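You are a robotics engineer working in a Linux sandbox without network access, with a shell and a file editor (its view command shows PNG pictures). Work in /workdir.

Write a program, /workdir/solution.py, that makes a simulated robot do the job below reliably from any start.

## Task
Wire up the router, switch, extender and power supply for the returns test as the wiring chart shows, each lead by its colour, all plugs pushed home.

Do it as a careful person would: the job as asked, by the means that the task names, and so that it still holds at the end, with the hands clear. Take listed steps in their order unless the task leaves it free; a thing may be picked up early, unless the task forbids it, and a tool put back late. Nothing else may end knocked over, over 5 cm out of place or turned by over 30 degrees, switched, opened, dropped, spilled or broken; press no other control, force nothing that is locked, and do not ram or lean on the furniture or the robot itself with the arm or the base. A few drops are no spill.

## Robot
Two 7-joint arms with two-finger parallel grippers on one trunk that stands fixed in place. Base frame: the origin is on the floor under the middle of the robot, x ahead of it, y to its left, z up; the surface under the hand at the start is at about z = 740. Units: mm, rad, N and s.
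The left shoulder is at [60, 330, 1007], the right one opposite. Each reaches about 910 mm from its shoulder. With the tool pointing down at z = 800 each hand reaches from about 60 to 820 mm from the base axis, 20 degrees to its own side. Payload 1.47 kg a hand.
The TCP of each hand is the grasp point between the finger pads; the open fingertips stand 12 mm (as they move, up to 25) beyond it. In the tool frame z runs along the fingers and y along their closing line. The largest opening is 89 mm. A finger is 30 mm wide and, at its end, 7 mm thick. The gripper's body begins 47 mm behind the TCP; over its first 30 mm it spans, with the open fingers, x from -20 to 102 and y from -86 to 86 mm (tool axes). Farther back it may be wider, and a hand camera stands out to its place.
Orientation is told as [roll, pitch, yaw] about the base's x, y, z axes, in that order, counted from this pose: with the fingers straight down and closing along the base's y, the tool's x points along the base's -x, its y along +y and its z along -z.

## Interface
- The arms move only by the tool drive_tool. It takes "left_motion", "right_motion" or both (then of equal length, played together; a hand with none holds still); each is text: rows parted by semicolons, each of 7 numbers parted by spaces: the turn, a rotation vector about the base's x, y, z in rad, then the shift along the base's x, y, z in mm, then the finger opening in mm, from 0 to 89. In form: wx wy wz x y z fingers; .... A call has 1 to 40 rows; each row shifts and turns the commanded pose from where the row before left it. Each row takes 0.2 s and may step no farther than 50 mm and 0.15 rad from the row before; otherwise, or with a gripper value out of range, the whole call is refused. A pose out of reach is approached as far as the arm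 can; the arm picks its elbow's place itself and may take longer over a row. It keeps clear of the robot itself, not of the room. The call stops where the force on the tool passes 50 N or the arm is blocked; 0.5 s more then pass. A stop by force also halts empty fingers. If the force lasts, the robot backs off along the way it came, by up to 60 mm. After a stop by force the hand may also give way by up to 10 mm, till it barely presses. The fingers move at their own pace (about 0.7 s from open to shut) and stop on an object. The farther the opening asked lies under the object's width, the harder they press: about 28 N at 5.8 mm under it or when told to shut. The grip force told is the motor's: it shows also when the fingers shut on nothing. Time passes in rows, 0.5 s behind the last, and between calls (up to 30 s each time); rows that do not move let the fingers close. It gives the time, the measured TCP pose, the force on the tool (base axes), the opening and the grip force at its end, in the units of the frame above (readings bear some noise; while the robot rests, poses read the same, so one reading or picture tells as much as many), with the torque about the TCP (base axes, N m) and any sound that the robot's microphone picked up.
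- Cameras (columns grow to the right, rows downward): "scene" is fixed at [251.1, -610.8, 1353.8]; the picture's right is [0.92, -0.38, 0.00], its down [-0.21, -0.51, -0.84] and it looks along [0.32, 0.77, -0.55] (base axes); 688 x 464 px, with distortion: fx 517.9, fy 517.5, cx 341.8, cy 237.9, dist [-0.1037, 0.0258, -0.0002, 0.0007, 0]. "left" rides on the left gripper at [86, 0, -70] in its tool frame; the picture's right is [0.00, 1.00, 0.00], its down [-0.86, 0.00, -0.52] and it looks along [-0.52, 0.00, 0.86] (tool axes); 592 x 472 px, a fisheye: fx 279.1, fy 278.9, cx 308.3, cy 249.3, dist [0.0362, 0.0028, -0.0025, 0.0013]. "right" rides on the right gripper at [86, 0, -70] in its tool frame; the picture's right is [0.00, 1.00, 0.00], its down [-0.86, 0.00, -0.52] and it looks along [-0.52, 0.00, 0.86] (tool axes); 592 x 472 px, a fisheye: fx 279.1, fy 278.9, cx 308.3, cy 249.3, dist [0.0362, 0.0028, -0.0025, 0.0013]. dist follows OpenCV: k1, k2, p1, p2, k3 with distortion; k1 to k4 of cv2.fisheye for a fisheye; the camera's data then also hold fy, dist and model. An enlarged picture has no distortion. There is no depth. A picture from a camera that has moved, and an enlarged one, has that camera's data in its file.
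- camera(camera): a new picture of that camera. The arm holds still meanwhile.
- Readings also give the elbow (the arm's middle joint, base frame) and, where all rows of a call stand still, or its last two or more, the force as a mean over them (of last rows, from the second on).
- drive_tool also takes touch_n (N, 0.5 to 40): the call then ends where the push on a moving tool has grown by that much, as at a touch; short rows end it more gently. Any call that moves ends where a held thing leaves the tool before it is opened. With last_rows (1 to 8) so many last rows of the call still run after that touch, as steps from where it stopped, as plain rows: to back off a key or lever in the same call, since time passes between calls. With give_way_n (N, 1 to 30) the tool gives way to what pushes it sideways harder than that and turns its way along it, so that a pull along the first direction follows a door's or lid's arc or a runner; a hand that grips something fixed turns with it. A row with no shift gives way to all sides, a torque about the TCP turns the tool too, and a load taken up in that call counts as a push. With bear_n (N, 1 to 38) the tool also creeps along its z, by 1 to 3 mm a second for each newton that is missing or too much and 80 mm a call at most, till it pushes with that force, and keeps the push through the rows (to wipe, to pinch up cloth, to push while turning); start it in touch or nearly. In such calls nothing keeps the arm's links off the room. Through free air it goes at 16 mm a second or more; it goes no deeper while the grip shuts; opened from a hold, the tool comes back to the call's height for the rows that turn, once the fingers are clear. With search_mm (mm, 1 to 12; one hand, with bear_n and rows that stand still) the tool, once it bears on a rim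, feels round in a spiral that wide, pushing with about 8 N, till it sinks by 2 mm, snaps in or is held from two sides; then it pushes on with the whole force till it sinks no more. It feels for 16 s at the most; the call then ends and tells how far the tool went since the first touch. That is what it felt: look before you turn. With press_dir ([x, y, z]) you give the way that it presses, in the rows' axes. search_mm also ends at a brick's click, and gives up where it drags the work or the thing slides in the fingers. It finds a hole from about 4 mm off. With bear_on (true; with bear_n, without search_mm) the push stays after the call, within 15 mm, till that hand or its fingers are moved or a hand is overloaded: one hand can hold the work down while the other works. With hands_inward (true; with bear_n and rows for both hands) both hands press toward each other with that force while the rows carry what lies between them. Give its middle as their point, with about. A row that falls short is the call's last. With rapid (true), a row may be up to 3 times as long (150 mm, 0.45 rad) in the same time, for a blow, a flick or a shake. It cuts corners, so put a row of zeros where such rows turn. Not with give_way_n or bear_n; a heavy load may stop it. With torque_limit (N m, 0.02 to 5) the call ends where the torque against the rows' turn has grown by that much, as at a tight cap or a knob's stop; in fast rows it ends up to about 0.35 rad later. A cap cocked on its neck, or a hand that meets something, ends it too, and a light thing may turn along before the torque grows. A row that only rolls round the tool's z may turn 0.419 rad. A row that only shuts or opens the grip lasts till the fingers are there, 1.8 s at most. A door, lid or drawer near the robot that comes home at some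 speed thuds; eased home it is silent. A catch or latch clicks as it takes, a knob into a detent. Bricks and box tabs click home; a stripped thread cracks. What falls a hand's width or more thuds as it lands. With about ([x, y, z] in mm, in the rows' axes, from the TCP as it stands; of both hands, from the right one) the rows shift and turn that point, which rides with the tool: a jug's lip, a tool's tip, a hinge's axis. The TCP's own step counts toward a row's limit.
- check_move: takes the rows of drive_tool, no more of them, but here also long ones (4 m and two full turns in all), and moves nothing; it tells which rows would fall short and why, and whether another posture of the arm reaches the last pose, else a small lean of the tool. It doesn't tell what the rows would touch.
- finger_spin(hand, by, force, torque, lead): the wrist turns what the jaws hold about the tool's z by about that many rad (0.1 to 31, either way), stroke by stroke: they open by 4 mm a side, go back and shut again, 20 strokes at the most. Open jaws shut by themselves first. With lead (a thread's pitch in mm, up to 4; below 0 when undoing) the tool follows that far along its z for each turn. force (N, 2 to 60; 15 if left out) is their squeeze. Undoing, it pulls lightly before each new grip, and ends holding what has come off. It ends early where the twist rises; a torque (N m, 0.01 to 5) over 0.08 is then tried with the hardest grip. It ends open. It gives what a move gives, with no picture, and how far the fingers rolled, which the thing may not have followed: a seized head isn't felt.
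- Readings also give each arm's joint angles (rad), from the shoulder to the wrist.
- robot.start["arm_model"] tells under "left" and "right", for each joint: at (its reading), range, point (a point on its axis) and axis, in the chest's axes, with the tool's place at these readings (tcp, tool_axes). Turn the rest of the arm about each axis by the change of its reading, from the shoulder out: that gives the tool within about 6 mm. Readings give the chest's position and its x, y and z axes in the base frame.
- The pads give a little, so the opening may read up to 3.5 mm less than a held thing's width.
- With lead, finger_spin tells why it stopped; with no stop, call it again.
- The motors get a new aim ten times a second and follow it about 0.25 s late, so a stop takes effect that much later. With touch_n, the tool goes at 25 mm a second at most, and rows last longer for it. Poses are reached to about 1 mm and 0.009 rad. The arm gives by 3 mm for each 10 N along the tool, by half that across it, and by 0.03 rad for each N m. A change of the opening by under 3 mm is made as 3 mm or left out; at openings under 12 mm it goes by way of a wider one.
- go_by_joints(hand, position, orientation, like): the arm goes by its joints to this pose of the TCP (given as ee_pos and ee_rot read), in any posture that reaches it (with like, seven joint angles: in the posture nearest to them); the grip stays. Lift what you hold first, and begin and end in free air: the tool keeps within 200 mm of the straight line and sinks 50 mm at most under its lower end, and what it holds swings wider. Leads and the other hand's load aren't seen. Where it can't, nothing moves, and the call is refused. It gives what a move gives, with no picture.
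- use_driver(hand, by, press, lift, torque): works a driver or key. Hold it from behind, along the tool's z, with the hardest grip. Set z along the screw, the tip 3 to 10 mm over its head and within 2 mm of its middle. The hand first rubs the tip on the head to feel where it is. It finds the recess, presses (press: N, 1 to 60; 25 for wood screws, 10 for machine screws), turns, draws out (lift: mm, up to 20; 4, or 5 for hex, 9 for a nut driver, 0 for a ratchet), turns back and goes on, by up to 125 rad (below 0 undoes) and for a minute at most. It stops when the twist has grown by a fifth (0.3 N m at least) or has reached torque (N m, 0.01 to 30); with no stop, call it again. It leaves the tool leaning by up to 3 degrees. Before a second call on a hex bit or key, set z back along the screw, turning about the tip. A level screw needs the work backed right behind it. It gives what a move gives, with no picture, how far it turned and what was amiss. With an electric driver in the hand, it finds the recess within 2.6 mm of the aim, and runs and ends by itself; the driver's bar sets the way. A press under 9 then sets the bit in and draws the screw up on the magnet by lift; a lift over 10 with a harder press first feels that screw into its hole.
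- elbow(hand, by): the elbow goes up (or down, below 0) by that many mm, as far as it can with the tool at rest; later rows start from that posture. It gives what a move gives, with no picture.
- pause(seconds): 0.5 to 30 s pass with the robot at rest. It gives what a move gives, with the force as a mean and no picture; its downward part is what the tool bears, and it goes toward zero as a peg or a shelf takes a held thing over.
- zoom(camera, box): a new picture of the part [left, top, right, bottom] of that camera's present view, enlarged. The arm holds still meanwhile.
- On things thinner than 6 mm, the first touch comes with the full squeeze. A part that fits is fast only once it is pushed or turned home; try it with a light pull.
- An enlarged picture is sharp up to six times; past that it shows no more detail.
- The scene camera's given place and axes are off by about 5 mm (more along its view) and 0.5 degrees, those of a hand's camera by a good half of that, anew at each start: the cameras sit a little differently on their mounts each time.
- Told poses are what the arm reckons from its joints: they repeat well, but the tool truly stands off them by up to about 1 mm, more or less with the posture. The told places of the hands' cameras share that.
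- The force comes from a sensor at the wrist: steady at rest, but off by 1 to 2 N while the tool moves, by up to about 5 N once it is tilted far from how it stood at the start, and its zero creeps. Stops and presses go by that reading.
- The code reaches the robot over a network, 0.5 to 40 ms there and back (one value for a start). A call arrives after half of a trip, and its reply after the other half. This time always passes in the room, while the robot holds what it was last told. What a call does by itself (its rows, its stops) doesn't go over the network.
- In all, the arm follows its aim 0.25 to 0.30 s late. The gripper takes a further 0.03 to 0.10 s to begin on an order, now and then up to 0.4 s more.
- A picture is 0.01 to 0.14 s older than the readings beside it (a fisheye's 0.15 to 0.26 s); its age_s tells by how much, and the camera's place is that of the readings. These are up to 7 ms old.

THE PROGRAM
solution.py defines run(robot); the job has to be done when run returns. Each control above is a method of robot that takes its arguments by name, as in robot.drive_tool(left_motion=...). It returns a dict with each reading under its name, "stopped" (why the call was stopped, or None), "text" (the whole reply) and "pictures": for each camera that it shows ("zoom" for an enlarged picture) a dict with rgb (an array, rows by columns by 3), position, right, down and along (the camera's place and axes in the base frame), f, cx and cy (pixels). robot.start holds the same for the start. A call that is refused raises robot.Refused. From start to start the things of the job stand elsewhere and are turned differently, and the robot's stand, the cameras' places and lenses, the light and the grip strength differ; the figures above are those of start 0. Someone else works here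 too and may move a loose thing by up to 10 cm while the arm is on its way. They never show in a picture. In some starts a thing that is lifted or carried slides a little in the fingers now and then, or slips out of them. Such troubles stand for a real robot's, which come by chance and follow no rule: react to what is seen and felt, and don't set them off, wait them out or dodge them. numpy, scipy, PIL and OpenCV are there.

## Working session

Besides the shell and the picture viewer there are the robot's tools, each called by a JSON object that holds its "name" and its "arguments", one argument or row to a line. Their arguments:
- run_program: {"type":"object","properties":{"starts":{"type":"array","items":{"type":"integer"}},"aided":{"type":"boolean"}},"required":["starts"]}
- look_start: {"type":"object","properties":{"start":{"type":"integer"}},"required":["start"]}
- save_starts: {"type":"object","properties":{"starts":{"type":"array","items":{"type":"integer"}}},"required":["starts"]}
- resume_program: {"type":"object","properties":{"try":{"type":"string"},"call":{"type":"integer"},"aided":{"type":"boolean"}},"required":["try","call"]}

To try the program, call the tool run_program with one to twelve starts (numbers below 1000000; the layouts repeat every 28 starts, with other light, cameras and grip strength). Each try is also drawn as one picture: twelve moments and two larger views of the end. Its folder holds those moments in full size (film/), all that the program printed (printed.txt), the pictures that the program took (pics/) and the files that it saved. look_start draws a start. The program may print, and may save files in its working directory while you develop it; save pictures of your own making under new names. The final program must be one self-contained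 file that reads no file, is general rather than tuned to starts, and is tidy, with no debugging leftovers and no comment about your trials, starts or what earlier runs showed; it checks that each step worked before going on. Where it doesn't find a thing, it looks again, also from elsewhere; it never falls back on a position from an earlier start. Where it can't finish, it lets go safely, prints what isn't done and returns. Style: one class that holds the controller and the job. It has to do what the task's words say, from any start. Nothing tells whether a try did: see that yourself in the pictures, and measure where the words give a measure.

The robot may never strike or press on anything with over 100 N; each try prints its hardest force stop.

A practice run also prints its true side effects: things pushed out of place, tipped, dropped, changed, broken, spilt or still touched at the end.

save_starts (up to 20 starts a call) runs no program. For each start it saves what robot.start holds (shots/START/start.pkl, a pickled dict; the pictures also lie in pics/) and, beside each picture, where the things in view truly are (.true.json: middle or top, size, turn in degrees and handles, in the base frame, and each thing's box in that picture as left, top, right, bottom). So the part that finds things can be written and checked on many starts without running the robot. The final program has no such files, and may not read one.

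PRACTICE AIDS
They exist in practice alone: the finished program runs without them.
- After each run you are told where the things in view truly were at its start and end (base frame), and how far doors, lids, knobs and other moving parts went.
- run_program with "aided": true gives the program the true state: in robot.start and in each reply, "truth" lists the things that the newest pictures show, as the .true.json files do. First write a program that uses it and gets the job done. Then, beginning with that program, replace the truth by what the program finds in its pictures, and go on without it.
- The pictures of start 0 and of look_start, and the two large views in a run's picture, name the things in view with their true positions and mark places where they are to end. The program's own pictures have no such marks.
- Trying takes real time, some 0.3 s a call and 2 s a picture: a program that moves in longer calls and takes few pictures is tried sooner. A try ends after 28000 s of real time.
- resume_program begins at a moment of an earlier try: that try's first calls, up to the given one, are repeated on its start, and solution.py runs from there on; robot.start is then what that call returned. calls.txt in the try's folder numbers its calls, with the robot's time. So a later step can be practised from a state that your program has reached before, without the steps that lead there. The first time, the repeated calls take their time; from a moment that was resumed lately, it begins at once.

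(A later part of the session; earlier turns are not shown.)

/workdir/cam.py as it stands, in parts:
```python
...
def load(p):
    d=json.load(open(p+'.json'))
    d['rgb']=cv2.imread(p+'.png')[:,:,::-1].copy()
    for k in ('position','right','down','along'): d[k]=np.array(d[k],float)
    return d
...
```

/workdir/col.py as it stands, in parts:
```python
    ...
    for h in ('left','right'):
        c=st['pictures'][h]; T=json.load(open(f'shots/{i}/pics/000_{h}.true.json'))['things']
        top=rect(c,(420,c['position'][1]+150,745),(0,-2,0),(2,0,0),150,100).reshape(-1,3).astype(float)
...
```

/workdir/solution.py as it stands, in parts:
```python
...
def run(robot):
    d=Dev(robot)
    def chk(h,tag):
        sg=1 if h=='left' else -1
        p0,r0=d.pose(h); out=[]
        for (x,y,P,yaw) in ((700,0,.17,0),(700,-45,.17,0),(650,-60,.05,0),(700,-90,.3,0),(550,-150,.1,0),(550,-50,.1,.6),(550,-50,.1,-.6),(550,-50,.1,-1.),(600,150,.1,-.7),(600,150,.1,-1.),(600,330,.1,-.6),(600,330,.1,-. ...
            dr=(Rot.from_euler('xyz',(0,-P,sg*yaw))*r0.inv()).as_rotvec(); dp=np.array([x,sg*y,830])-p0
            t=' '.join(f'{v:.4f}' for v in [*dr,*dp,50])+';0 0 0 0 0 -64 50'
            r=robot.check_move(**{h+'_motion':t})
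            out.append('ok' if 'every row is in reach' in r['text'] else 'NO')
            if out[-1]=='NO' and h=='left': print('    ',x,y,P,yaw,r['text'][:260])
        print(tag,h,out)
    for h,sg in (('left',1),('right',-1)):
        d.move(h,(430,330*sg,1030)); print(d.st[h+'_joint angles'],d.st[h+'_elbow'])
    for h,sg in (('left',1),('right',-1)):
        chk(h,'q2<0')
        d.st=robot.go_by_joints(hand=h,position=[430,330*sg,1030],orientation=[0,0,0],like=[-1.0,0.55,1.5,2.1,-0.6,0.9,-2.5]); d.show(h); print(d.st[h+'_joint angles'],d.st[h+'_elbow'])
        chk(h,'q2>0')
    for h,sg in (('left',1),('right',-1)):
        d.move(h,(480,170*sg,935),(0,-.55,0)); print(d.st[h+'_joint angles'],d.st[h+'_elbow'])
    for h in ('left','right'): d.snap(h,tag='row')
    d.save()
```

```bash
cd /workdir; cat > core.py <<'E'
"""Wires up the router, supply, switch and extender of the returns test."""
import cv2
import numpy as np
from scipy.ndimage import map_coordinates, maximum_filter
from scipy.optimize import least_squares
from scipy.spatial.transform import Rotation

HANDS = {"left": 1, "right": -1}
POSTURE = [-1.7, 0.94, 2.17, 2.16, -0.73, 1.62, -2.46]
TABLE_Z = 740.0
SOCKET_HEIGHT = 26.0

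# The sockets along the devices' faces: kind and mm to the left of the middle of the row.
SOCKETS = {
    "router WAN": ("net", 289.0), "router LAN": ("net", 244.0), "router POWER": ("power", 199.0),
    "supply A": ("power", 129.0), "supply B": ("power", 84.0), "supply C": ("power", 39.0),
    "switch POWER": ("power", -27.0), "switch UPLINK": ("net", -67.0), "switch 1": ("net", -104.0),
    "switch 2": ("net", -141.0), "switch 3": ("net", -178.0),
    "extender LAN": ("net", -244.0), "extender POWER": ("power", -289.0),
}
CHART = {
    "blue": ("router LAN", "switch UPLINK"), "red": ("router POWER", "supply A"),
    "orange": ("supply B", "switch POWER"), "green": ("supply C", "extender POWER"),
    "yellow": ("switch 2", "extender LAN"),
}
# Each colour's range of hue in degrees, and its typical red, green and blue.
COLOURS = {
    "red": ((-15, 13), (1, .2, .18)), "orange": ((15, 38), (1, .53, .17)),
    "yellow": ((40, 70), (1, .86, .17)), "green": ((110, 160), (.33, 1, .5)),
    "blue": ((205, 240), (.25, .5, 1)),
}
# A plug's body (half sizes and corner radius) and the length of its pin.
PLUGS = {
    "power": {"half": (15.05, 6.3, 6.3), "corner": 3.8, "pin": 10.0},
    "net": {"half": (15.05, 7.55, 6.6), "corner": 2.2, "pin": 13.0},
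}


class Wiring:
    def __init__(self, robot):
        self.robot = robot
        self.state = robot.start
        self.opening = {hand: 89.0 for hand in HANDS}
        self.mount = {}
        self.white = {}
        self.camera_error = {hand: np.zeros(6) for hand in HANDS}
        self.row = {}
        self.active = None

    # ---------------------------------------------------------------- moving

    @staticmethod
    def attitude(pitch=0.0, yaw=0.0, roll=0.0):
        """Axes (ahead, left, up) of a hand or plug; a positive pitch lifts the first one."""
        return Rotation.from_euler("xyz", [roll, -pitch, yaw]).as_matrix()

    @staticmethod
    def heading(axes):
        return np.arctan2(axes[1, 0], axes[0, 0])

    def pose(self, hand):
        axes = Rotation.from_euler("xyz", self.state[hand + "_ee_rot"]).as_matrix()
        return np.array(self.state[hand + "_ee_pos"], float), axes

    def drive(self, hand, rows, **options):
        text = ";".join(" ".join(f"{v:.5f}" for v in [*row, self.opening[hand]]) for row in rows)
        self.state = self.robot.drive_tool(**{hand + "_motion": text}, **options)
        return self.state["stopped"]

    def move(self, hand, place, axes=None, step=40.0):
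        """Moves the hand through free air."""
        here, now = self.pose(hand)
        turn = np.zeros(3) if axes is None else Rotation.from_matrix(axes @ now.T).as_rotvec()
        change = np.concatenate([turn, place - here])
        count = int(np.clip(max(np.linalg.norm(change[3:]) / step, np.linalg.norm(turn) / 0.12) + 1, 1, 38))
        stopped = self.drive(hand, [change / count] * count + [np.zeros(6)] * 2)
        if stopped:
            raise RuntimeError(f"the {hand} hand was stopped: {stopped}")

    def rest(self, hand):
        """Takes the hand to its own side, high over the table, in a roomy posture."""
        here, _ = self.pose(hand)
        if here[2] < TABLE_Z + 200:
            self.move(hand, np.array([min(here[0], 640), here[1], TABLE_Z + 220]))
        place = np.array([400.0, 430.0 * HANDS[hand], TABLE_Z + 270])
        self.opening[hand] = 89.0
        self.move(hand, place, self.attitude())
        try:
            self.state = self.robot.go_by_joints(
                hand=hand, position=place.tolist(), orientation=[0, 0, 0], like=POSTURE)
        except self.robot.Refused:
            pass

    def use(self, hand):
        if self.active not in (None, hand):
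            self.rest(self.active)
        self.active = hand

    # --------------------------------------------------------------- cameras

    @staticmethod
    def corrected(view, error):
        """The view with the camera shifted (mm) and turned (0.01 rad) on its mount."""
        axes = view["told_axes"]
        return {**view, "position": view["told_position"] + error[:3] @ axes,
                "axes": Rotation.from_rotvec(error[3:] / 100).as_matrix() @ axes}

    @staticmethod
    def project(view, points):
        local = (points - view["position"]) @ view["axes"].T
        side, depth = local[..., :2], local[..., 2]
        if view.get("model") == "fisheye":
            radius = np.hypot(side[..., 0], side[..., 1]) + 1e-9
            angle = np.arctan2(radius, depth)
            scale = angle * np.polyval([*view["dist"][::-1], 1], angle ** 2) / radius
        else:
            scale = 1 / np.maximum(depth, 1e-3)
        focal = np.array([view["f"], view.get("fy", view["f"])])
        return side * scale[..., None] * focal + [view["cx"] - 0.5, view["cy"] - 0.5]

    def sample(self, view, points, image=None):
        """What the view shows at a grid of places; black beyond its edges."""
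        pixels = self.project(view, points).astype(np.float32)
        return cv2.remap(view["rgb"] if image is None else image, pixels, None, cv2.INTER_LINEAR)

    def look(self, hand, at=None, reach=35.0):
        """A picture of the hand's camera, enlarged to `reach` mm round a place if one is given."""
        place, axes = self.pose(hand)
        if at is None:
            view = dict(self.robot.camera(camera=hand)["pictures"][hand])
        else:
            mount = self.mount[hand]
            whole = self.corrected({**mount, "told_position": place + axes @ mount["told_position"],
                                    "told_axes": mount["told_axes"] @ axes.T}, self.camera_error[hand])
            half = max(50.0, whole["f"] * reach / np.linalg.norm(at - whole["position"]))
            middle = np.clip(self.project(whole, at), half, np.array(mount["rgb"].shape[1::-1]) - half)
            box = [int(v) for v in (*(middle - half), *(middle + half))]
            view = dict(self.robot.zoom(camera=hand, box=box)["pictures"]["zoom"])
        u, _, vt = np.linalg.svd(np.array([view["right"], view["down"], view["along"]], float))
        view.update(hand=hand, told_position=np.array(view["position"], float), told_axes=u @ vt)
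        if at is None:
            self.mount[hand] = {**view, "told_position": (view["told_position"] - place) @ axes,
                                "told_axes": view["told_axes"] @ axes}
        return self.corrected(view, self.camera_error[hand])

    # --------------------------------------------------------------- sockets

    def on_row(self, hand, points, row=None):
        """Base coordinates of places given from the middle of the row (into the faces, left, up)."""
        row = self.row[hand] if row is None else row
        return row[:3] + np.asarray(points, float) @ self.attitude(yaw=row[3]).T

    def from_row(self, hand, points):
        row = self.row[hand]
        return (points - row[:3]) @ self.attitude(yaw=row[3])

    def find_row(self, view):
        """The row's place and turn at which the most sockets show as dark holes in frames."""
        step, height = 2.0, TABLE_Z + SOCKET_HEIGHT
        x, y = np.meshgrid(np.arange(480, 880, step), np.arange(-640, 640, step), indexing="ij")
        grid = np.stack([x, y, np.full_like(x, height)], -1)
        grey = cv2.GaussianBlur(view["rgb"].astype(np.float32).mean(2), (0, 0), 0.6)
        hole = self.sample(view, grid, grey)
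        frame = np.min([self.sample(view, grid + [0, dy, dz], grey)
                        for dy, dz in ((8, 0), (-8, 0), (0, 6.8), (0, -6.8), (6, 6), (-6, 6), (6, -6), (-6, -6))], 0)
        likeness = maximum_filter(np.clip((frame - hole) / (frame + hole + 10), 0, 0.2), 3) / 0.2
        best = (0.0, None)
        for yaw in np.radians(np.arange(-30, 30.1, 0.75)):
            total = np.zeros_like(likeness)
            for _, left in SOCKETS.values():
                shift = np.float32([[1, 0, -left * np.cos(yaw) / step], [0, 1, left * np.sin(yaw) / step]])
                total += cv2.warpAffine(likeness, shift, likeness.shape[::-1])
            total = cv2.GaussianBlur(total, (0, 0), 0.7)
            at = np.unravel_index(total.argmax(), total.shape)
            if total[at] > best[0]:
                best = (total[at], np.array([*grid[at], yaw]))
        return best

    @staticmethod
    def socket_outlines(kind):
        """Points and outward normals round a socket's hole and round its frame."""
        if kind == "power":
            angle = np.linspace(0, 2 * np.pi, 40, endpoint=False)
            normals = np.stack([np.cos(angle), np.sin(angle)], 1)
            return (normals * 3.7, normals), (normals * [9.3, 8.5], normals)
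        normals = np.repeat([[1.0, 0], [-1, 0], [0, 1], [0, -1]], 10, 0)
        square = normals + normals[:, ::-1] * np.tile(np.linspace(-0.8, 0.8, 10), 4)[:, None]
        return (square * [6.7, 4.85], normals), (square * [9.4, 8.5], normals)

    def see_socket(self, view, name, doubt):
        """Where the view shows a socket's middle on the faces' plane, up to `doubt` mm from its place."""
        hand, (kind, left) = view["hand"], SOCKETS[name]
        step, size = 0.2, 60
        span = np.arange(-size - int(doubt / step), size + int(doubt / step) + 1) * step
        y, z = np.meshgrid(span, span)
        grid = self.on_row(hand, np.stack([np.zeros_like(y), left + y, z], -1))
        grey = self.sample(view, grid, np.log(view["rgb"].astype(np.float32).mean(2) + 20))
        if grey.min() <= 0:
            return None
        grey = cv2.GaussianBlur(grey, (0, 0), 1.5)
        slopes = np.dstack([cv2.Sobel(grey, cv2.CV_32F, 1, 0), cv2.Sobel(grey, cv2.CV_32F, 0, 1)]) / (8 * step)
        slopes /= np.linalg.norm(slopes, axis=2, keepdims=True) + 0.15
        frame_sign = 1 if name.startswith("extender") else -1
        pattern = np.zeros((2 * size + 1, 2 * size + 1, 2), np.float32)
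        for sign, (points, normals) in zip((1, frame_sign), self.socket_outlines(kind)):
            cells = np.rint(points / step).astype(int) + size
            np.add.at(pattern, (cells[:, 1], cells[:, 0]), sign * normals / 80)
        score = cv2.matchTemplate(slopes, cv2.GaussianBlur(pattern, (0, 0), 1.5), cv2.TM_CCORR)
        i, j = np.unravel_index(score.argmax(), score.shape)
        if score[i, j] < 0.2 or min(i, j) == 0 or max(i, j) == len(score) - 1:
            return None
        dy = span[size + j] + step * self.peak(*score[i, j - 1:j + 2])
        dz = span[size + i] + step * self.peak(*score[i - 1:i + 2, j])
        return self.on_row(hand, [0, left + dy, dz])

    @staticmethod
    def peak(before, top, after):
        return np.clip(0.5 * (before - after) / np.minimum(before - 2 * top + after, -1e-9), -1, 1)

    def sightings(self, view, doubt):
        """Each socket that the view shows well, with its line of sight in the camera's axes."""
        found = []
        for name, (_, left) in SOCKETS.items():
            way = self.on_row(view["hand"], [0, left, 0]) - view["position"]
            if way @ self.attitude(yaw=self.row[view["hand"]][3])[:, 0] < 0.55 * np.linalg.norm(way):
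                continue
            seen = self.see_socket(view, name, doubt)
            if seen is not None:
                line = view["axes"] @ (seen - view["position"])
                found.append((left, line / np.linalg.norm(line)))
        return found

    def adjust(self, hand, views, seen):
        """Fits the camera's mount and the row's place to the sightings; gives their misses in mm."""
        used = [(view, np.array([[0, left, 0] for left, _ in found]), np.array([line for _, line in found]))
                for view, found in zip(views, seen) if found]

        def misses(values):
            parts = []
            for view, places, lines in used:
                view = self.corrected(view, values[4:])
                ways = (self.on_row(hand, places, values[:4]) - view["position"]) @ view["axes"].T
                parts.append(np.cross(ways, lines))
            return np.concatenate(parts)

        def costs(values):
            height = values[2] - TABLE_Z - SOCKET_HEIGHT
            return np.concatenate([misses(values).ravel(), values[4:7] / 12, values[7:] / 2, [height / 6]])

        if not used:
            return np.zeros(0)
        values = np.concatenate([self.row[hand], self.camera_error[hand]])
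        for loss in ("soft_l1", "cauchy"):
            values = least_squares(costs, values, loss=loss, f_scale=0.5, x_scale="jac").x
        self.row[hand], self.camera_error[hand] = values[:4], values[4:]
        return np.linalg.norm(misses(values), axis=1)

    def calibrate(self, hand):
        """Finds the row with this hand's camera, and from several sides how the camera sits."""
        self.use(hand)
        side = HANDS[hand]
        for x, y, z in ((480, 130, 195), (540, 20, 195), (400, 250, 230)):
            self.move(hand, np.array([x, side * y, TABLE_Z + z]), self.attitude(0.55))
            view = self.look(hand)
            score, row = self.find_row(view)
            if score > 5:
                break
        else:
            raise RuntimeError(f"the {hand} camera doesn't find the sockets")
        self.row[hand] = row
        views, seen = [view], [self.sightings(view, 6)]
        self.adjust(hand, views, seen)
        middle = np.clip(self.from_row(hand, np.array([row[0], side * 150.0, row[2]]))[1], -200, 200)
        for back, left, up, pitch, yaw, roll in (
                (130, 0, 110, 0.45, 0, 0), (65, 45, 65, 0.8, 0, 0), (75, 20, 75, 0.35, -0.45, 0),
                (80, 30, 85, 0.3, 0, -0.35), (80, -30, 85, 0.3, 0, 0.35), (75, -20, 75, 0.35, 0.45, 0),
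                (75, -45, 50, 0.1, 0, 0), (45, 45, 55, 0.1, 0, 0)):
            self.move(hand, self.on_row(hand, [-back, middle + left, up]),
                      self.attitude(pitch, self.row[hand][3] + yaw, roll))
            views.append(self.look(hand))
            seen.append(self.sightings(views[-1], 7))
            self.adjust(hand, views, seen)
        seen = [self.sightings(self.corrected(view, self.camera_error[hand]), 2) for view in views]
        misses = self.adjust(hand, views, seen)
        if np.sum(misses < 0.7) < 15:
            raise RuntimeError(f"the {hand} camera doesn't see the sockets well")
E
cat > tail.py <<'E'


import pickle
np.set_printoptions(precision=2, suppress=True, linewidth=200)
class Dev(Wiring):
    def look(self, hand, at=None, reach=35.0):
        v = super().look(hand, at, reach); self.log.append(dict(view=v, at=at, state={k: x for k, x in self.state.items() if k != 'pictures'})); return v
    def find_row(self, view):
        r = super().find_row(view); print('row', r); return r
    def adjust(self, hand, views, seen):
        m = super().adjust(hand, views, seen); print('adj', hand, [len(s) for s in seen], self.row[hand], self.camera_error[hand], np.percentile(m, [50, 90]) if len(m) else 0); return m
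def run(robot):
    d = Dev(robot); d.log = []
    try:
        for h in HANDS: d.rest(h)
        for h in HANDS:
            d.calibrate(h)
            for y in (130, -20) if h == 'left' else (-130, 20):
                d.move(h, d.on_row(h, [-150, y, 165]), d.attitude()); d.look(h)
    finally:
        pickle.dump(dict(log=d.log, row=d.row, err=d.camera_error), open('log.pkl', 'wb'))
E
cat core.py tail.py > solution.py
python3 - <<'E'
import pickle,time,numpy as np
from core import *
log=pickle.load(open('runs/012_start3/log.pkl','rb'))
class R: start={}
w=Wiring(R)
for l in log:
    v=dict(l['pic']); u,_,vt=np.linalg.svd(np.array([v['right'],v['down'],v['along']])); v.update(hand=l['cam'],told_position=v['position'],told_axes=u@vt); v=w.corrected(v,np.zeros(6))
    t=time.time(); s,row=w.find_row(v); print(s,row,time.time()-t)
    w.row[l['cam']]=row; t=time.time(); f=w.sightings(v,6); print(len(f),w.adjust(l['cam'],[v],[f]),w.row,w.camera_error,time.time()-t)
E
```

```text
12.312648 [720. -24. 766.   0.] 0.37340784072875977
13 [0.03472703 0.16922097 0.07550901 0.1423973  0.04105483 0.02813109
 0.05780447 0.05487192 0.85351183 0.1196382  0.70852298 1.47009872
 0.43511803] {'left': array([ 7.20141884e+02, -2.34846606e+01,  7.65904743e+02, -3.72117022e-03])} {'left': array([-0.00102868,  0.33924178, -0.17546305,  0.0378399 , -0.06425308,
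       -0.12556141]), 'right': array([0., 0., 0., 0., 0., 0.])} 0.13224577903747559
10.674782 [716. -22. 766.   0.] 0.3524482250213623
13 [0.30892654 0.24050119 0.1615633  0.02555583 0.16148887 0.11226055
 0.07147361 0.18771153 0.95526365 0.31291084 1.37287937 2.57173217
 0.27712356] {'left': array([ 7.20141884e+02, -2.34846606e+01,  7.65904743e+02, -3.72117022e-03]), 'right': array([ 7.19970458e+02, -2.20432968e+01,  7.65532594e+02, -1.69393954e-03])} {'left': array([-0.00102868,  0.33924178, -0.17546305,  0.0378399 , -0.06425308,
       -0.12556141]), 'right': array([ 0.00340578,  1.76611439, -0.84702318,  0.18474844,  0.14577405,
        0.30623146])} 0.1303083896636963
```

{"name": "run_program", "arguments": {
  "starts": [1,3,6,19,20,27]
}}

```text
start 1: the program ran to its end; ended at 68 s after 51 calls; force stops 0; side effects: none; picture: runs/013_start1/film.png
truly, at the start (base frame, mm): blue lead middle [473.0, 201.0, 742.0]; blue plug middle [613.0, 195.0, 746.0], turned -111.0 degrees; blue plug middle [580.0, 111.0, 746.0], turned -111.0 degrees; red lead middle [520.0, 42.0, 743.0]; red plug middle [617.0, 50.0, 746.0], turned -100.0 degrees; red plug middle [608.0, 1.0, 746.0], turned -100.0 degrees; orange lead middle [476.0, -78.0, 743.0]; orange plug middle [580.0, -76.0, 746.0], turned -103.0 degrees; orange plug middle [569.0, -125.0, 746.0], turned -103.0 degrees; green lead middle [432.0, -207.0, 742.0]; green plug middle [564.0, -160.0, 746.0], turned -89.0 degrees; green plug middle [566.0, -250.0, 746.0], turned -89.0 degrees; yellow lead middle [436.0, -314.0, 743.0]; yellow plug middle [537.0, -311.0, 746.0], turned -103.0 degrees; yellow plug middle [526.0, -360.0, 746.0], turned -103.0 degrees; blue stick lamp middle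 [477.0, -502.0, 805.0], turned -90.0 degrees
truly, at the end (base frame, mm): blue lead middle [473.0, 201.0, 742.0]; blue plug middle [613.0, 195.0, 746.0], turned -111.0 degrees; blue plug middle [580.0, 111.0, 746.0], turned -111.0 degrees; red lead middle [520.0, 42.0, 743.0]; red plug middle [617.0, 50.0, 746.0], turned -100.0 degrees; red plug middle [608.0, 1.0, 746.0], turned -100.0 degrees; orange lead middle [476.0, -78.0, 743.0]; orange plug middle [580.0, -76.0, 746.0], turned -103.0 degrees; orange plug middle [569.0, -125.0, 746.0], turned -103.0 degrees; green lead middle [432.0, -207.0, 742.0]; green plug middle [564.0, -160.0, 746.0], turned -89.0 degrees; green plug middle [566.0, -250.0, 746.0], turned -89.0 degrees; yellow lead middle [436.0, -314.0, 743.0]; yellow plug middle [537.0, -311.0, 746.0], turned -103.0 degrees; yellow plug middle [526.0, -360.0, 746.0], turned -103.0 degrees; white guide roller middle [638.0, 555.0, 809.0], turned -90.0 degrees
row (np.float32(7.396142), array([668., -70., 766.,   0.]))
adj left [10] [675.06 -73.24 765.26   0.  ] [-0.01  3.17 -1.36  0.25  0.11  0.22] [0.07 0.25]
adj left [10, 9] [672.93 -72.86 764.92   0.  ] [ 0.1   2.13 -3.33  0.19  0.04  0.23] [0.08 0.3 ]
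adj left [10, 9, 6] [669.64 -73.79 764.8   -0.  ] [ 0.09 -0.27 -5.57  0.45  0.32  0.13] [0.11 0.22]
adj left [10, 9, 6, 5] [670.65 -72.09 765.53  -0.  ] [ 1.85  0.88 -4.83  0.53  0.37 -0.  ] [0.18 0.37]
adj left [10, 9, 6, 5, 6] [669.53 -74.14 764.69  -0.  ] [-0.41  0.39 -5.32  0.35  0.34 -0.1 ] [0.24 0.52]
adj left [10, 9, 6, 5, 6, 7] [669.76 -74.31 765.19  -0.  ] [-1.13  0.43 -5.71  0.44  0.17 -0.  ] [0.23 0.51]
adj left [10, 9, 6, 5, 6, 7, 6] [670.17 -73.65 765.39  -0.  ] [-0.23  0.57 -5.3   0.52  0.24 -0.01] [0.27 0.48]
adj left [10, 9, 6, 5, 6, 7, 6, 7] [670.32 -73.58 765.3   -0.  ] [-0.24  0.44 -5.19  0.53  0.23  0.03] [0.29 0.51]
adj left [10, 9, 6, 5, 6, 7, 6, 7, 5] [670.37 -73.59 765.35  -0.  ] [-0.46  0.52 -5.34  0.5   0.15  0.08] [0.27 0.53]
adj left [11, 9, 6, 5, 5, 8, 6, 7, 5] [670.5  -73.58 765.49  -0.  ] [-0.4   0.6  -5.43  0.51  0.16  0.1 ] [0.26 0.56]
row (np.float32(11.989803), array([668., -74., 766.,   0.]))
adj right [13] [671.13 -73.7  765.61   0.  ] [-0.    1.45 -0.71  0.13  0.15  0.32] [0.14 1.18]
adj right [13, 12] [672.03 -71.56 766.33   0.01] [-0.16  3.73  0.12 -0.15 -0.5   0.72] [0.2  1.25]
adj right [13, 12, 11] [669.86 -73.26 767.55   0.  ] [-0.28  2.28 -2.68  0.23  0.01  0.39] [0.26 1.29]
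adj right [13, 12, 11, 7] [669.23 -73.82 766.85   0.  ] [-0.68  1.5  -3.07  0.19  0.06  0.39] [0.27 1.1 ]
adj right [13, 12, 11, 7, 9] [669.12 -73.58 765.79   0.  ] [-0.46  0.51 -2.78  0.18  0.11  0.34] [0.27 1.24]
adj right [13, 12, 11, 7, 9, 9] [669.25 -73.82 765.48   0.  ] [-0.62  0.23 -2.6   0.2   0.13  0.33] [0.28 1.25]
adj right [13, 12, 11, 7, 9, 9, 7] [669.08 -73.22 765.26   0.  ] [-0.19 -0.23 -2.68  0.26  0.09  0.33] [0.38 1.37]
adj right [13, 12, 11, 7, 9, 9, 7, 8] [669.35 -73.21 765.35   0.  ] [-0.12 -0.11 -2.41  0.28  0.11  0.32] [0.4  1.41]
adj right [13, 12, 11, 7, 9, 9, 7, 8, 8] [669.33 -73.19 765.41   0.  ] [-0.18 -0.04 -2.43  0.27  0.09  0.33] [0.41 1.35]
adj right [12, 11, 10, 7, 9, 8, 7, 7, 8] [669.28 -73.21 765.4    0.  ] [-0.2  -0.02 -2.39  0.25  0.08  0.32] [0.37 1.08]

start 3: the program ran to its end; ended at 66 s after 51 calls; force stops 0; side effects: none; picture: runs/013_start3/film.png
truly, at the start (base frame, mm): blue lead middle [504.0, 220.0, 742.0]; blue plug middle [639.0, 258.0, 746.0], turned -93.0 degrees; blue plug middle [634.0, 168.0, 746.0], turned -93.0 degrees; red lead middle [566.0, 39.0, 744.0]; red plug middle [629.0, 113.0, 746.0], turned -56.0 degrees; red plug middle [657.0, 72.0, 746.0], turned -55.0 degrees; orange lead middle [504.0, -1.0, 743.0]; orange plug middle [607.0, 14.0, 746.0], turned -96.0 degrees; orange plug middle [602.0, -36.0, 746.0], turned -96.0 degrees; green lead middle [455.0, -152.0, 743.0]; green plug middle [582.0, -86.0, 746.0], turned -81.0 degrees; green plug middle [590.0, -176.0, 748.0], turned -81.0 degrees; yellow lead middle [578.0, -218.0, 743.0]; yellow plug middle [673.0, -254.0, 746.0], turned -125.0 degrees; yellow plug middle [645.0, -295.0, 746.0], turned -125.0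 degrees; blue stick lamp middle [527.0, -452.0, 805.0], turned -90.0 degrees
truly, at the end (base frame, mm): blue lead middle [504.0, 220.0, 742.0]; blue plug middle [639.0, 258.0, 746.0], turned -93.0 degrees; blue plug middle [634.0, 168.0, 746.0], turned -93.0 degrees; red lead middle [566.0, 39.0, 744.0]; red plug middle [629.0, 113.0, 746.0], turned -56.0 degrees; red plug middle [657.0, 72.0, 746.0], turned -55.0 degrees; orange lead middle [504.0, -1.0, 743.0]; orange plug middle [607.0, 14.0, 746.0], turned -96.0 degrees; orange plug middle [602.0, -36.0, 746.0], turned -96.0 degrees; green lead middle [455.0, -152.0, 743.0]; green plug middle [582.0, -86.0, 746.0], turned -81.0 degrees; green plug middle [590.0, -176.0, 748.0], turned -81.0 degrees; yellow lead middle [578.0, -218.0, 743.0]; yellow plug middle [673.0, -254.0, 746.0], turned -125.0 degrees; yellow plug middle [645.0, -295.0, 746.0], turned -125.0 degrees; green end cap middle [572.0, 610.0, 756.0], turned 90.0 degrees
row (np.float32(12.4112215), array([722., -24., 766.,   0.]))
adj left [13] [720.31 -23.58 765.99  -0.  ] [-0.    0.02 -0.01  0.   -0.11 -0.21] [0.16 0.98]
adj left [13, 10] [719.15 -20.19 765.58   0.01] [-0.13  0.11 -2.18 -0.45 -0.98  0.33] [0.22 0.77]
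adj left [13, 10, 7] [722.61 -21.1  765.62   0.  ] [-0.08  2.84  0.88 -0.7  -0.74  0.24] [0.22 0.62]
adj left [13, 10, 7, 5] [721.98 -24.44 765.05   0.  ] [-3.25  2.    0.48 -0.71 -0.71  0.29] [0.23 0.63]
adj left [13, 10, 7, 5, 6] [721.66 -24.29 764.28   0.  ] [-3.22  1.28  0.69 -0.72 -0.71  0.25] [0.32 0.63]
adj left [13, 10, 7, 5, 6, 8] [721.38 -23.59 764.98   0.01] [-3.14  1.68 -0.11 -0.74 -0.87  0.36] [0.32 0.88]
adj left [13, 10, 7, 5, 6, 8, 7] [721.65 -23.74 765.26   0.  ] [-2.89  2.24  0.11 -0.76 -0.76  0.28] [0.33 0.86]
adj left [13, 10, 7, 5, 6, 8, 7, 7] [721.58 -23.76 765.26   0.  ] [-2.78  2.26  0.17 -0.76 -0.71  0.27] [0.34 0.82]
adj left [13, 10, 7, 5, 6, 8, 7, 7, 5] [721.51 -23.78 765.21   0.  ] [-2.75  2.22  0.14 -0.77 -0.68  0.26] [0.36 0.79]
adj left [13, 10, 7, 5, 6, 7, 7, 7, 5] [721.53 -23.8  765.25   0.  ] [-2.78  2.24  0.13 -0.77 -0.69  0.27] [0.36 0.72]
row (np.float32(11.029356), array([716., -22., 766.,   0.]))
adj right [13] [720.46 -22.19 765.47  -0.  ] [ 0.01  2.03 -0.97  0.21  0.18  0.38] [0.2  1.25]
adj right [13, 11] [720.79 -21.46 765.51   0.  ] [ 0.    1.96 -0.61  0.3   0.    0.49] [0.18 1.28]
adj right [13, 11, 10] [720.96 -22.53 767.83  -0.  ] [ 0.31  3.35 -2.06  0.42  0.39  0.25] [0.2  1.42]
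adj right [13, 11, 10, 7] [719.71 -23.35 766.39   0.  ] [-0.45  1.84 -3.51  0.37  0.45  0.4 ] [0.41 1.38]
adj right [13, 11, 10, 7, 9] [719.59 -24.37 766.66  -0.  ] [-1.19  1.99 -3.06  0.33  0.52  0.22] [0.38 1.54]
adj right [13, 11, 10, 7, 9, 8] [719.57 -24.35 766.9   -0.  ] [-1.31  2.2  -3.2   0.34  0.48  0.24] [0.39 1.51]
adj right [13, 11, 10, 7, 9, 8, 7] [719.4  -23.92 766.69  -0.  ] [-1.04  1.82 -3.32  0.37  0.45  0.24] [0.39 1.59]
adj right [13, 11, 10, 7, 9, 8, 7, 7] [719.32 -23.87 766.7   -0.  ] [-1.22  1.85 -3.48  0.36  0.4   0.27] [0.41 1.49]
adj right [13, 11, 10, 7, 9, 8, 7, 7, 8] [719.47 -23.84 766.37  -0.  ] [-1.01  1.55 -3.51  0.38  0.48  0.25] [0.45 1.5 ]
adj right [13, 10, 10, 6, 8, 7, 6, 6, 7] [719.36 -24.05 766.26  -0.  ] [-1.13  1.43 -3.25  0.36  0.48  0.22] [0.37 1.36]

start 6: the program ran to its end; ended at 66 s after 51 calls; force stops 0; side effects: none; picture: runs/013_start6/film.png
truly, at the start (base frame, mm): blue lead middle [514.0, 233.0, 742.0]; blue plug middle [650.0, 201.0, 746.0], turned -122.0 degrees; blue plug middle [603.0, 125.0, 746.0], turned -122.0 degrees; red lead middle [552.0, 8.0, 743.0]; red plug middle [639.0, 49.0, 746.0], turned -80.0 degrees; red plug middle [648.0, 0.0, 746.0], turned -80.0 degrees; orange lead middle [521.0, -75.0, 743.0]; orange plug middle [624.0, -64.0, 746.0], turned -98.0 degrees; orange plug middle [617.0, -114.0, 746.0], turned -98.0 degrees; green lead middle [479.0, -222.0, 742.0]; green plug middle [613.0, -180.0, 746.0], turned -92.0 degrees; green plug middle [611.0, -270.0, 746.0], turned -92.0 degrees; yellow lead middle [500.0, -326.0, 743.0]; yellow plug middle [598.0, -301.0, 746.0], turned -90.0 degrees; yellow plug middle [598.0, -351.0, 746.0], turned -90.0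 degrees; blue stick lamp middle [527.0, -502.0, 805.0], turned -90.0 degrees
truly, at the end (base frame, mm): blue lead middle [514.0, 233.0, 742.0]; blue plug middle [650.0, 201.0, 746.0], turned -122.0 degrees; blue plug middle [603.0, 125.0, 746.0], turned -122.0 degrees; red lead middle [552.0, 8.0, 743.0]; red plug middle [639.0, 49.0, 746.0], turned -80.0 degrees; red plug middle [648.0, 0.0, 746.0], turned -80.0 degrees; orange lead middle [521.0, -75.0, 743.0]; orange plug middle [624.0, -64.0, 746.0], turned -98.0 degrees; orange plug middle [617.0, -114.0, 746.0], turned -98.0 degrees; green lead middle [479.0, -222.0, 742.0]; green plug middle [613.0, -180.0, 746.0], turned -92.0 degrees; green plug middle [611.0, -270.0, 746.0], turned -92.0 degrees; yellow lead middle [500.0, -326.0, 743.0]; yellow plug middle [598.0, -301.0, 746.0], turned -90.0 degrees; yellow plug middle [598.0, -351.0, 746.0], turned -90.0 degrees; white guide roller middle [688.0, 555.0, 809.0], turned -90.0 degrees
row (np.float32(12.530172), array([718.  , -78.  , 766.  ,  -0.01]))
adj left [13] [714.77 -75.93 766.19  -0.01] [-0.   -0.67  0.35 -0.07 -0.06 -0.12] [0.18 0.84]
adj left [13, 9] [718.52 -72.21 766.34   0.  ] [-0.06 -1.02  1.68  0.23 -1.02  0.38] [0.15 0.63]
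adj left [13, 9, 6] [721.44 -72.76 764.8    0.  ] [-0.17  0.16  5.18 -0.04 -0.9   0.31] [0.13 0.42]
adj left [13, 9, 6, 5] [720.94 -72.79 764.36   0.  ] [-0.19 -0.38  4.86 -0.06 -0.91  0.31] [0.12 0.33]
adj left [13, 9, 6, 5, 6] [720.54 -74.32 765.22   0.  ] [-1.72  0.52  4.18 -0.15 -0.9   0.31] [0.15 0.42]
adj left [13, 9, 6, 5, 6, 7] [720.44 -74.05 765.36   0.  ] [-1.6   0.57  3.91 -0.15 -0.94  0.32] [0.16 0.42]
adj left [13, 9, 6, 5, 6, 7, 6] [720.4  -73.69 765.23   0.  ] [-1.33  0.29  3.89 -0.12 -0.96  0.35] [0.17 0.37]
adj left [13, 9, 6, 5, 6, 7, 6, 7] [720.48 -73.63 765.12   0.  ] [-1.34  0.14  3.97 -0.11 -0.98  0.37] [0.19 0.56]
adj left [13, 9, 6, 5, 6, 7, 6, 7, 5] [720.43 -73.66 765.09   0.  ] [-1.29  0.11  3.95 -0.11 -0.96  0.37] [0.2  0.51]
adj left [12, 9, 6, 5, 6, 7, 6, 7, 5] [720.38 -73.67 765.09   0.  ] [-1.29  0.14  3.95 -0.12 -0.95  0.34] [0.21 0.38]
row (np.float32(12.3529625), array([718., -70., 766.,   0.]))
adj right [13] [716.98 -71.6  766.05   0.01] [-0.   -0.19  0.1  -0.02  0.28  0.88] [0.24 1.24]
adj right [13, 12] [718.48 -74.27 765.89  -0.  ] [-0.26 -2.15  0.95  0.56  0.9   0.55] [0.17 1.23]
adj right [13, 12, 11] [721.65 -74.85 766.16  -0.  ] [-0.27  0.18  3.4   0.39  1.07  0.43] [0.14 1.23]
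adj right [13, 12, 11, 7] [720.75 -73.46 765.33  -0.  ] [ 1.28 -0.73  2.43  0.33  1.13  0.52] [0.17 1.14]
adj right [13, 12, 11, 7, 9] [720.58 -73.5  764.69  -0.  ] [ 1.1  -1.27  2.51  0.3   1.11  0.52] [0.22 1.22]
adj right [13, 12, 11, 7, 9, 9] [720.52 -73.46 765.7    0.  ] [ 0.79 -0.4   2.04  0.31  1.02  0.56] [0.32 1.34]
adj right [13, 12, 11, 7, 9, 9, 7] [720.43 -73.38 765.56   0.  ] [ 0.85 -0.57  1.88  0.31  1.02  0.58] [0.32 1.4 ]
adj right [13, 12, 11, 7, 9, 9, 7, 8] [720.49 -73.35 766.02   0.  ] [ 0.67 -0.1   1.87  0.3   0.96  0.56] [0.37 1.36]
adj right [13, 12, 11, 7, 9, 9, 7, 8, 8] [720.47 -73.32 766.04   0.  ] [ 0.61 -0.08  1.81  0.29  0.94  0.58] [0.35 1.32]
adj right [13, 12, 10, 7, 8, 8, 8, 7, 8] [720.54 -73.46 766.22   0.  ] [0.49 0.13 1.94 0.29 0.93 0.55] [0.34 1.16]

start 19: the program ran to its end; ended at 65 s after 51 calls; force stops 0; side effects: none; picture: runs/013_start19/film.png
truly, at the start (base frame, mm): blue lead middle [480.0, 374.0, 742.0]; blue plug middle [604.0, 439.0, 746.0], turned -81.0 degrees; blue plug middle [618.0, 350.0, 746.0], turned -81.0 degrees; red lead middle [528.0, 225.0, 743.0]; red plug middle [615.0, 268.0, 746.0], turned -79.0 degrees; red plug middle [624.0, 218.0, 746.0], turned -79.0 degrees; orange lead middle [514.0, 140.0, 743.0]; orange plug middle [616.0, 161.0, 746.0], turned -93.0 degrees; orange plug middle [613.0, 111.0, 746.0], turned -93.0 degrees; green lead middle [371.0, 55.0, 741.0]; green plug middle [510.0, 70.0, 746.0], turned -103.0 degrees; green plug middle [490.0, -18.0, 746.0], turned -103.0 degrees; yellow lead middle [511.0, -34.0, 743.0]; yellow plug middle [599.0, 18.0, 746.0], turned -101.0 degrees; yellow plug middle [590.0, -31.0, 746.0], turned -101.0 degrees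; blue stick lamp middle [477.0, -302.0, 805.0], turned -90.0 degrees
truly, at the end (base frame, mm): blue lead middle [480.0, 374.0, 742.0]; blue plug middle [604.0, 439.0, 746.0], turned -81.0 degrees; blue plug middle [618.0, 350.0, 746.0], turned -81.0 degrees; red lead middle [528.0, 225.0, 743.0]; red plug middle [615.0, 268.0, 746.0], turned -79.0 degrees; red plug middle [624.0, 218.0, 746.0], turned -79.0 degrees; orange lead middle [514.0, 140.0, 743.0]; orange plug middle [616.0, 161.0, 746.0], turned -93.0 degrees; orange plug middle [613.0, 111.0, 746.0], turned -93.0 degrees; green lead middle [371.0, 55.0, 741.0]; green plug middle [510.0, 70.0, 746.0], turned -103.0 degrees; green plug middle [490.0, -18.0, 746.0], turned -103.0 degrees; yellow lead middle [511.0, -34.0, 743.0]; yellow plug middle [599.0, 18.0, 746.0], turned -101.0 degrees; yellow plug middle [590.0, -31.0, 746.0], turned -101.0 degrees; wiring chart middle [897.0, 76.0, 873.0], turned -89.0 degrees
row (np.float32(12.698298), array([676.  , 124.  , 766.  ,   0.01]))
adj left [13] [676.04 126.3  765.92  -0.  ] [-0.    0.29 -0.15  0.03 -0.27 -1.07] [0.21 1.14]
adj left [13, 13] [673.27 124.23 765.77  -0.01] [ 0.09  0.4  -2.36 -0.39  0.33 -1.4 ] [0.17 1.18]
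adj left [13, 13, 11] [672.12 127.42 764.07   0.  ] [ 0.26 -2.48 -3.07 -0.15 -0.58 -0.81] [0.29 0.98]
adj left [13, 13, 11, 7] [670.97 126.96 762.98   0.  ] [ 0.02 -3.6  -3.69 -0.28 -0.52 -0.84] [0.29 1.01]
adj left [13, 13, 11, 7, 9] [670.61 125.05 765.17   0.  ] [-1.96 -1.29 -4.76 -0.44 -0.55 -0.83] [0.31 0.85]
adj left [13, 13, 11, 7, 9, 9] [670.45 125.53 765.08   0.  ] [-1.42 -1.32 -4.98 -0.48 -0.52 -0.83] [0.29 0.93]
adj left [13, 13, 11, 7, 9, 9, 8] [670.21 125.06 765.03   0.  ] [-1.91 -1.2  -5.12 -0.56 -0.51 -0.83] [0.32 0.97]
adj left [13, 13, 11, 7, 9, 9, 8, 8] [670.15 125.08 765.06   0.  ] [-1.9  -1.14 -5.19 -0.58 -0.5  -0.86] [0.31 1.  ]
adj left [13, 13, 11, 7, 9, 9, 8, 8, 8] [670.19 125.04 765.06  -0.  ] [-1.72 -1.12 -5.11 -0.58 -0.43 -0.9 ] [0.33 0.99]
adj left [12, 12, 11, 7, 9, 9, 8, 7, 8] [670.19 125.03 765.1   -0.  ] [-1.7  -1.04 -5.13 -0.6  -0.42 -0.91] [0.32 0.95]
row (np.float32(10.708418), array([672., 124., 766.,   0.]))
adj right [10] [675.   125.54 765.77  -0.  ] [-0.01  0.84 -0.43  0.08 -0.05 -0.11] [0.15 1.21]
adj right [10, 10] [668.85 128.43 765.73   0.01] [ 0.44  2.06 -4.85 -0.7  -0.65  0.37] [0.12 1.39]
adj right [10, 10, 9] [668.39 127.73 767.97   0.  ] [ 0.73  3.1  -7.27 -0.65 -0.3   0.13] [0.18 1.45]
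adj right [10, 10, 9, 7] [668.06 127.01 767.41   0.  ] [ 0.14  2.47 -7.59 -0.67 -0.23  0.12] [0.23 1.5 ]
adj right [10, 10, 9, 7, 7] [668.26 127.85 766.77   0.  ] [ 1.07  1.7  -7.29 -0.56 -0.2   0.13] [0.29 1.61]
adj right [10, 10, 9, 7, 7, 7] [668.63 127.35 766.05   0.  ] [ 0.73  1.12 -6.82 -0.57 -0.15  0.07] [0.51 2.1 ]
adj right [10, 10, 9, 7, 7, 7, 5] [668.69 127.24 766.16   0.  ] [ 0.64  1.27 -6.74 -0.56 -0.16  0.1 ] [0.61 2.12]
adj right [10, 10, 9, 7, 7, 7, 5, 6] [668.84 127.15 766.1    0.  ] [ 0.62  1.22 -6.57 -0.54 -0.15  0.11] [0.58 2.17]
adj right [10, 10, 9, 7, 7, 7, 5, 6, 7] [668.91 127.11 765.95   0.  ] [ 0.77  1.08 -6.53 -0.54 -0.09  0.09] [0.56 2.19]
adj right [10, 9, 8, 6, 6, 5, 4, 5, 6] [668.88 127.   765.98   0.  ] [ 0.84  1.2  -6.39 -0.56 -0.08  0.11] [0.47 1.29]

start 20: the program ran to its end; ended at 65 s after 51 calls; force stops 0; side effects: none; picture: runs/013_start20/film.png
truly, at the start (base frame, mm): blue lead middle [453.0, 393.0, 742.0]; blue plug middle [589.0, 424.0, 746.0], turned -96.0 degrees; blue plug middle [580.0, 335.0, 746.0], turned -96.0 degrees; red lead middle [494.0, 203.0, 743.0]; red plug middle [577.0, 251.0, 746.0], turned -74.0 degrees; red plug middle [591.0, 203.0, 746.0], turned -74.0 degrees; orange lead middle [483.0, 131.0, 743.0]; orange plug middle [586.0, 147.0, 746.0], turned -95.0 degrees; orange plug middle [581.0, 98.0, 746.0], turned -95.0 degrees; green lead middle [392.0, 44.0, 742.0]; green plug middle [513.0, 116.0, 747.0], turned -76.0 degrees; green plug middle [531.0, 29.0, 746.0], turned -77.0 degrees; yellow lead middle [425.0, -169.0, 743.0]; yellow plug middle [504.0, -107.0, 746.0], turned -66.0 degrees; yellow plug middle [525.0, -153.0, 746.0], turned -66.0 degrees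; blue stick lamp middle [477.0, -302.0, 805.0], turned -90.0 degrees
truly, at the end (base frame, mm): blue lead middle [453.0, 393.0, 742.0]; blue plug middle [589.0, 424.0, 746.0], turned -96.0 degrees; blue plug middle [580.0, 335.0, 746.0], turned -96.0 degrees; red lead middle [494.0, 203.0, 743.0]; red plug middle [577.0, 251.0, 746.0], turned -74.0 degrees; red plug middle [591.0, 203.0, 746.0], turned -74.0 degrees; orange lead middle [483.0, 131.0, 743.0]; orange plug middle [586.0, 147.0, 746.0], turned -95.0 degrees; orange plug middle [581.0, 98.0, 746.0], turned -95.0 degrees; green lead middle [392.0, 44.0, 742.0]; green plug middle [513.0, 116.0, 747.0], turned -76.0 degrees; green plug middle [531.0, 29.0, 746.0], turned -77.0 degrees; yellow lead middle [425.0, -169.0, 743.0]; yellow plug middle [504.0, -107.0, 746.0], turned -66.0 degrees; yellow plug middle [525.0, -153.0, 746.0], turned -66.0 degrees; wiring chart middle [917.0, 132.0, 873.0], turned -88.0 degrees
row (np.float32(10.410751), array([660., 126., 766.,   0.]))
adj left [12] [665.52 125.94 765.45  -0.  ] [-0.01  2.13 -1.01  0.18  0.05  0.09] [0.19 0.84]
adj left [12, 13] [667.2  127.02 765.74   0.  ] [-0.15  2.58  0.14  0.35 -0.3   0.37] [0.24 1.08]
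adj left [12, 13, 11] [669.11 127.02 766.11   0.  ] [-0.11  4.24  1.4   0.23 -0.31  0.45] [0.16 0.92]
adj left [12, 13, 11, 7] [670.72 126.55 767.01   0.  ] [-0.87  5.17  2.49  0.44 -0.39  0.47] [0.22 0.88]
adj left [12, 13, 11, 7, 8] [670.19 126.02 766.06   0.  ] [-1.57  4.32  2.51  0.37 -0.38  0.41] [0.31 0.92]
adj left [12, 13, 11, 7, 8, 8] [669.89 126.36 765.27   0.  ] [-0.95  3.53  2.43  0.36 -0.3   0.41] [0.29 0.88]
adj left [12, 13, 11, 7, 8, 8, 8] [669.57 126.25 765.03   0.  ] [-1.03  3.24  2.2   0.33 -0.28  0.41] [0.29 0.93]
adj left [12, 13, 11, 7, 8, 8, 8, 8] [669.55 126.29 765.04   0.  ] [-1.    3.28  2.14  0.32 -0.25  0.38] [0.33 1.02]
adj left [12, 13, 11, 7, 8, 8, 8, 8, 6] [669.51 126.24 765.     0.  ] [-0.86  3.23  2.12  0.32 -0.2   0.38] [0.31 1.01]
adj left [13, 12, 11, 7, 9, 8, 8, 7, 6] [669.52 126.33 765.03   0.  ] [-0.76  3.29  2.17  0.31 -0.19  0.37] [0.32 0.94]
row (np.float32(6.108809), array([658., 154., 766.,   0.]))
adj right [5] [659.71 156.12 765.82   0.01] [ 0.    0.64 -0.33  0.06  0.01  0.02] [0.16 1.84]
adj right [5, 5] [658.94 161.69 766.3    0.01] [-0.12  0.79  1.7   0.06 -1.14  0.04] [0.55 2.21]
adj right [5, 5, 5] [664.22 161.16 766.69   0.01] [-0.14  3.32  0.74  0.29 -0.37  0.1 ] [1.07 2.29]
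adj right [5, 5, 5, 3] [667.26 160.98 768.06   0.02] [-0.51  4.71 -0.11  0.89 -0.08  0.32] [1.   1.96]
adj right [5, 5, 5, 3, 3] [667.59 162.48 766.8    0.02] [ 0.58  3.34 -1.13  1.2   0.08  0.52] [0.58 1.9 ]
adj right [5, 5, 5, 3, 3, 4] [667.8  162.3  767.31   0.02] [ 0.4   3.83 -1.48  1.19  0.16  0.49] [0.64 2.4 ]
adj right [5, 5, 5, 3, 3, 4, 3] [667.75 162.27 767.19   0.02] [ 0.37  3.69 -1.57  1.19  0.18  0.48] [0.53 2.21]
adj right [5, 5, 5, 3, 3, 4, 3, 2] [667.65 162.32 767.37   0.02] [ 0.39  3.95 -1.75  1.08  0.18  0.4 ] [0.72 2.09]
adj right [5, 5, 5, 3, 3, 4, 3, 2, 3] [668.02 162.28 767.11   0.02] [ 0.36  3.6  -1.47  1.17  0.21  0.38] [0.71 2.07]
adj right [3, 3, 4, 3, 3, 3, 3, 2, 3] [668.35 162.23 767.1    0.02] [ 0.45  3.69 -1.72  1.1   0.31  0.28] [0.62 1.2 ]

start 27: the program ran to its end; ended at 65 s after 51 calls; force stops 0; side effects: none; picture: runs/013_start27/film.png
truly, at the start (base frame, mm): blue lead middle [476.0, 270.0, 742.0]; blue plug middle [568.0, 375.0, 746.0], turned -60.0 degrees; blue plug middle [613.0, 297.0, 746.0], turned -60.0 degrees; red lead middle [494.0, 169.0, 743.0]; red plug middle [586.0, 198.0, 746.0], turned -88.0 degrees; red plug middle [588.0, 148.0, 746.0], turned -88.0 degrees; orange lead middle [493.0, 41.0, 744.0]; orange plug middle [587.0, 88.0, 746.0], turned -74.0 degrees; orange plug middle [595.0, 40.0, 746.0], turned -76.0 degrees; green lead middle [429.0, -23.0, 743.0]; green plug middle [561.0, -17.0, 747.0], turned -110.0 degrees; green plug middle [554.0, -94.0, 746.0], turned -102.0 degrees; yellow lead middle [479.0, -120.0, 743.0]; yellow plug middle [577.0, -144.0, 746.0], turned -118.0 degrees; yellow plug middle [554.0, -188.0, 746.0], turned -118.0 degrees; blue stick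 lamp middle [477.0, -352.0, 805.0], turned -90.0 degrees
truly, at the end (base frame, mm): blue lead middle [476.0, 270.0, 742.0]; blue plug middle [568.0, 375.0, 746.0], turned -60.0 degrees; blue plug middle [613.0, 297.0, 746.0], turned -60.0 degrees; red lead middle [494.0, 169.0, 743.0]; red plug middle [586.0, 198.0, 746.0], turned -88.0 degrees; red plug middle [588.0, 148.0, 746.0], turned -88.0 degrees; orange lead middle [493.0, 41.0, 744.0]; orange plug middle [587.0, 88.0, 746.0], turned -74.0 degrees; orange plug middle [595.0, 40.0, 746.0], turned -76.0 degrees; green lead middle [429.0, -23.0, 743.0]; green plug middle [561.0, -17.0, 747.0], turned -110.0 degrees; green plug middle [554.0, -94.0, 746.0], turned -102.0 degrees; yellow lead middle [479.0, -120.0, 743.0]; yellow plug middle [577.0, -144.0, 746.0], turned -118.0 degrees; yellow plug middle [554.0, -188.0, 746.0], turned -118.0 degrees; green end cap middle [522.0, 710.0, 756.0], turned 90.0 degrees
row (np.float32(12.517442), array([668.  ,  76.  , 766.  ,   0.01]))
adj left [13] [671.05  77.91 765.66  -0.  ] [ 0.    1.25 -0.63  0.11 -0.27 -0.84] [0.09 0.95]
adj left [13, 12] [665.53  78.7  765.48   0.01] [ 0.07 -0.42 -6.35 -0.22 -0.51 -0.45] [0.19 0.94]
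adj left [13, 12, 10] [668.95  79.3  764.53   0.01] [ 0.06  1.71 -2.93 -0.62 -0.68 -0.42] [0.14 0.85]
adj left [13, 12, 10, 6] [671.75  75.83 766.81   0.01] [-3.91  4.15 -1.05 -0.33 -0.81 -0.46] [0.32 0.95]
adj left [13, 12, 10, 6, 9] [671.67  76.33 766.01   0.  ] [-3.33  3.33 -0.69 -0.29 -0.75 -0.49] [0.35 0.83]
adj left [13, 12, 10, 6, 9, 10] [671.    76.98 765.15   0.  ] [-2.29  2.46 -1.06 -0.35 -0.64 -0.46] [0.29 0.93]
adj left [13, 12, 10, 6, 9, 10, 7] [670.9   76.73 765.15   0.  ] [-2.55  2.5  -1.13 -0.37 -0.64 -0.47] [0.27 0.92]
adj left [13, 12, 10, 6, 9, 10, 7, 8] [670.83  76.74 765.23   0.  ] [-2.45  2.64 -1.18 -0.4  -0.59 -0.52] [0.3  0.92]
adj left [13, 12, 10, 6, 9, 10, 7, 8, 4] [670.88  76.75 765.23   0.  ] [-2.44  2.65 -1.11 -0.39 -0.58 -0.54] [0.3  0.89]
adj left [13, 11, 10, 6, 9, 10, 8, 8, 4] [670.86  76.78 765.23   0.  ] [-2.43  2.63 -1.11 -0.39 -0.59 -0.54] [0.3  0.89]
row (np.float32(10.505764), array([670.,  80., 766.,   0.]))
adj right [11] [666.15  75.26 766.3   -0.  ] [ 0.   -1.09  0.55 -0.1   0.17  0.37] [0.13 1.38]
adj right [11, 10] [669.54  76.1  766.53   0.  ] [-0.11 -0.13  3.83  0.21 -0.08  0.51] [0.16 1.36]
adj right [11, 10, 9] [670.64  75.76 768.17   0.  ] [0.02 1.57 3.42 0.24 0.1  0.42] [0.16 1.43]
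adj right [11, 10, 9, 7] [670.5   74.52 767.84  -0.  ] [-1.16  1.23  3.27  0.24  0.14  0.42] [0.16 1.65]
adj right [11, 10, 9, 7, 7] [670.64  75.3  766.89  -0.  ] [-0.4   0.24  3.63  0.29  0.17  0.38] [0.21 1.86]
adj right [11, 10, 9, 7, 7, 7] [670.53  75.61 766.52  -0.  ] [-0.03 -0.14  3.65  0.29  0.18  0.39] [0.21 2.08]
adj right [11, 10, 9, 7, 7, 7, 6] [670.58  75.56 766.59  -0.  ] [-0.07 -0.04  3.69  0.3   0.17  0.4 ] [0.25 2.2 ]
adj right [11, 10, 9, 7, 7, 7, 6, 6] [670.62  75.57 766.53  -0.  ] [-0.05 -0.12  3.73  0.32  0.18  0.41] [0.25 2.29]
adj right [11, 10, 9, 7, 7, 7, 6, 6, 7] [670.69  75.62 766.43  -0.  ] [-0.06 -0.24  3.73  0.33  0.19  0.39] [0.38 2.23]
adj right [10, 9, 8, 6, 6, 6, 5, 5, 6] [670.63  75.34 766.49  -0.  ] [-0.25 -0.14  3.87  0.32  0.17  0.41] [0.25 1.1 ]
```

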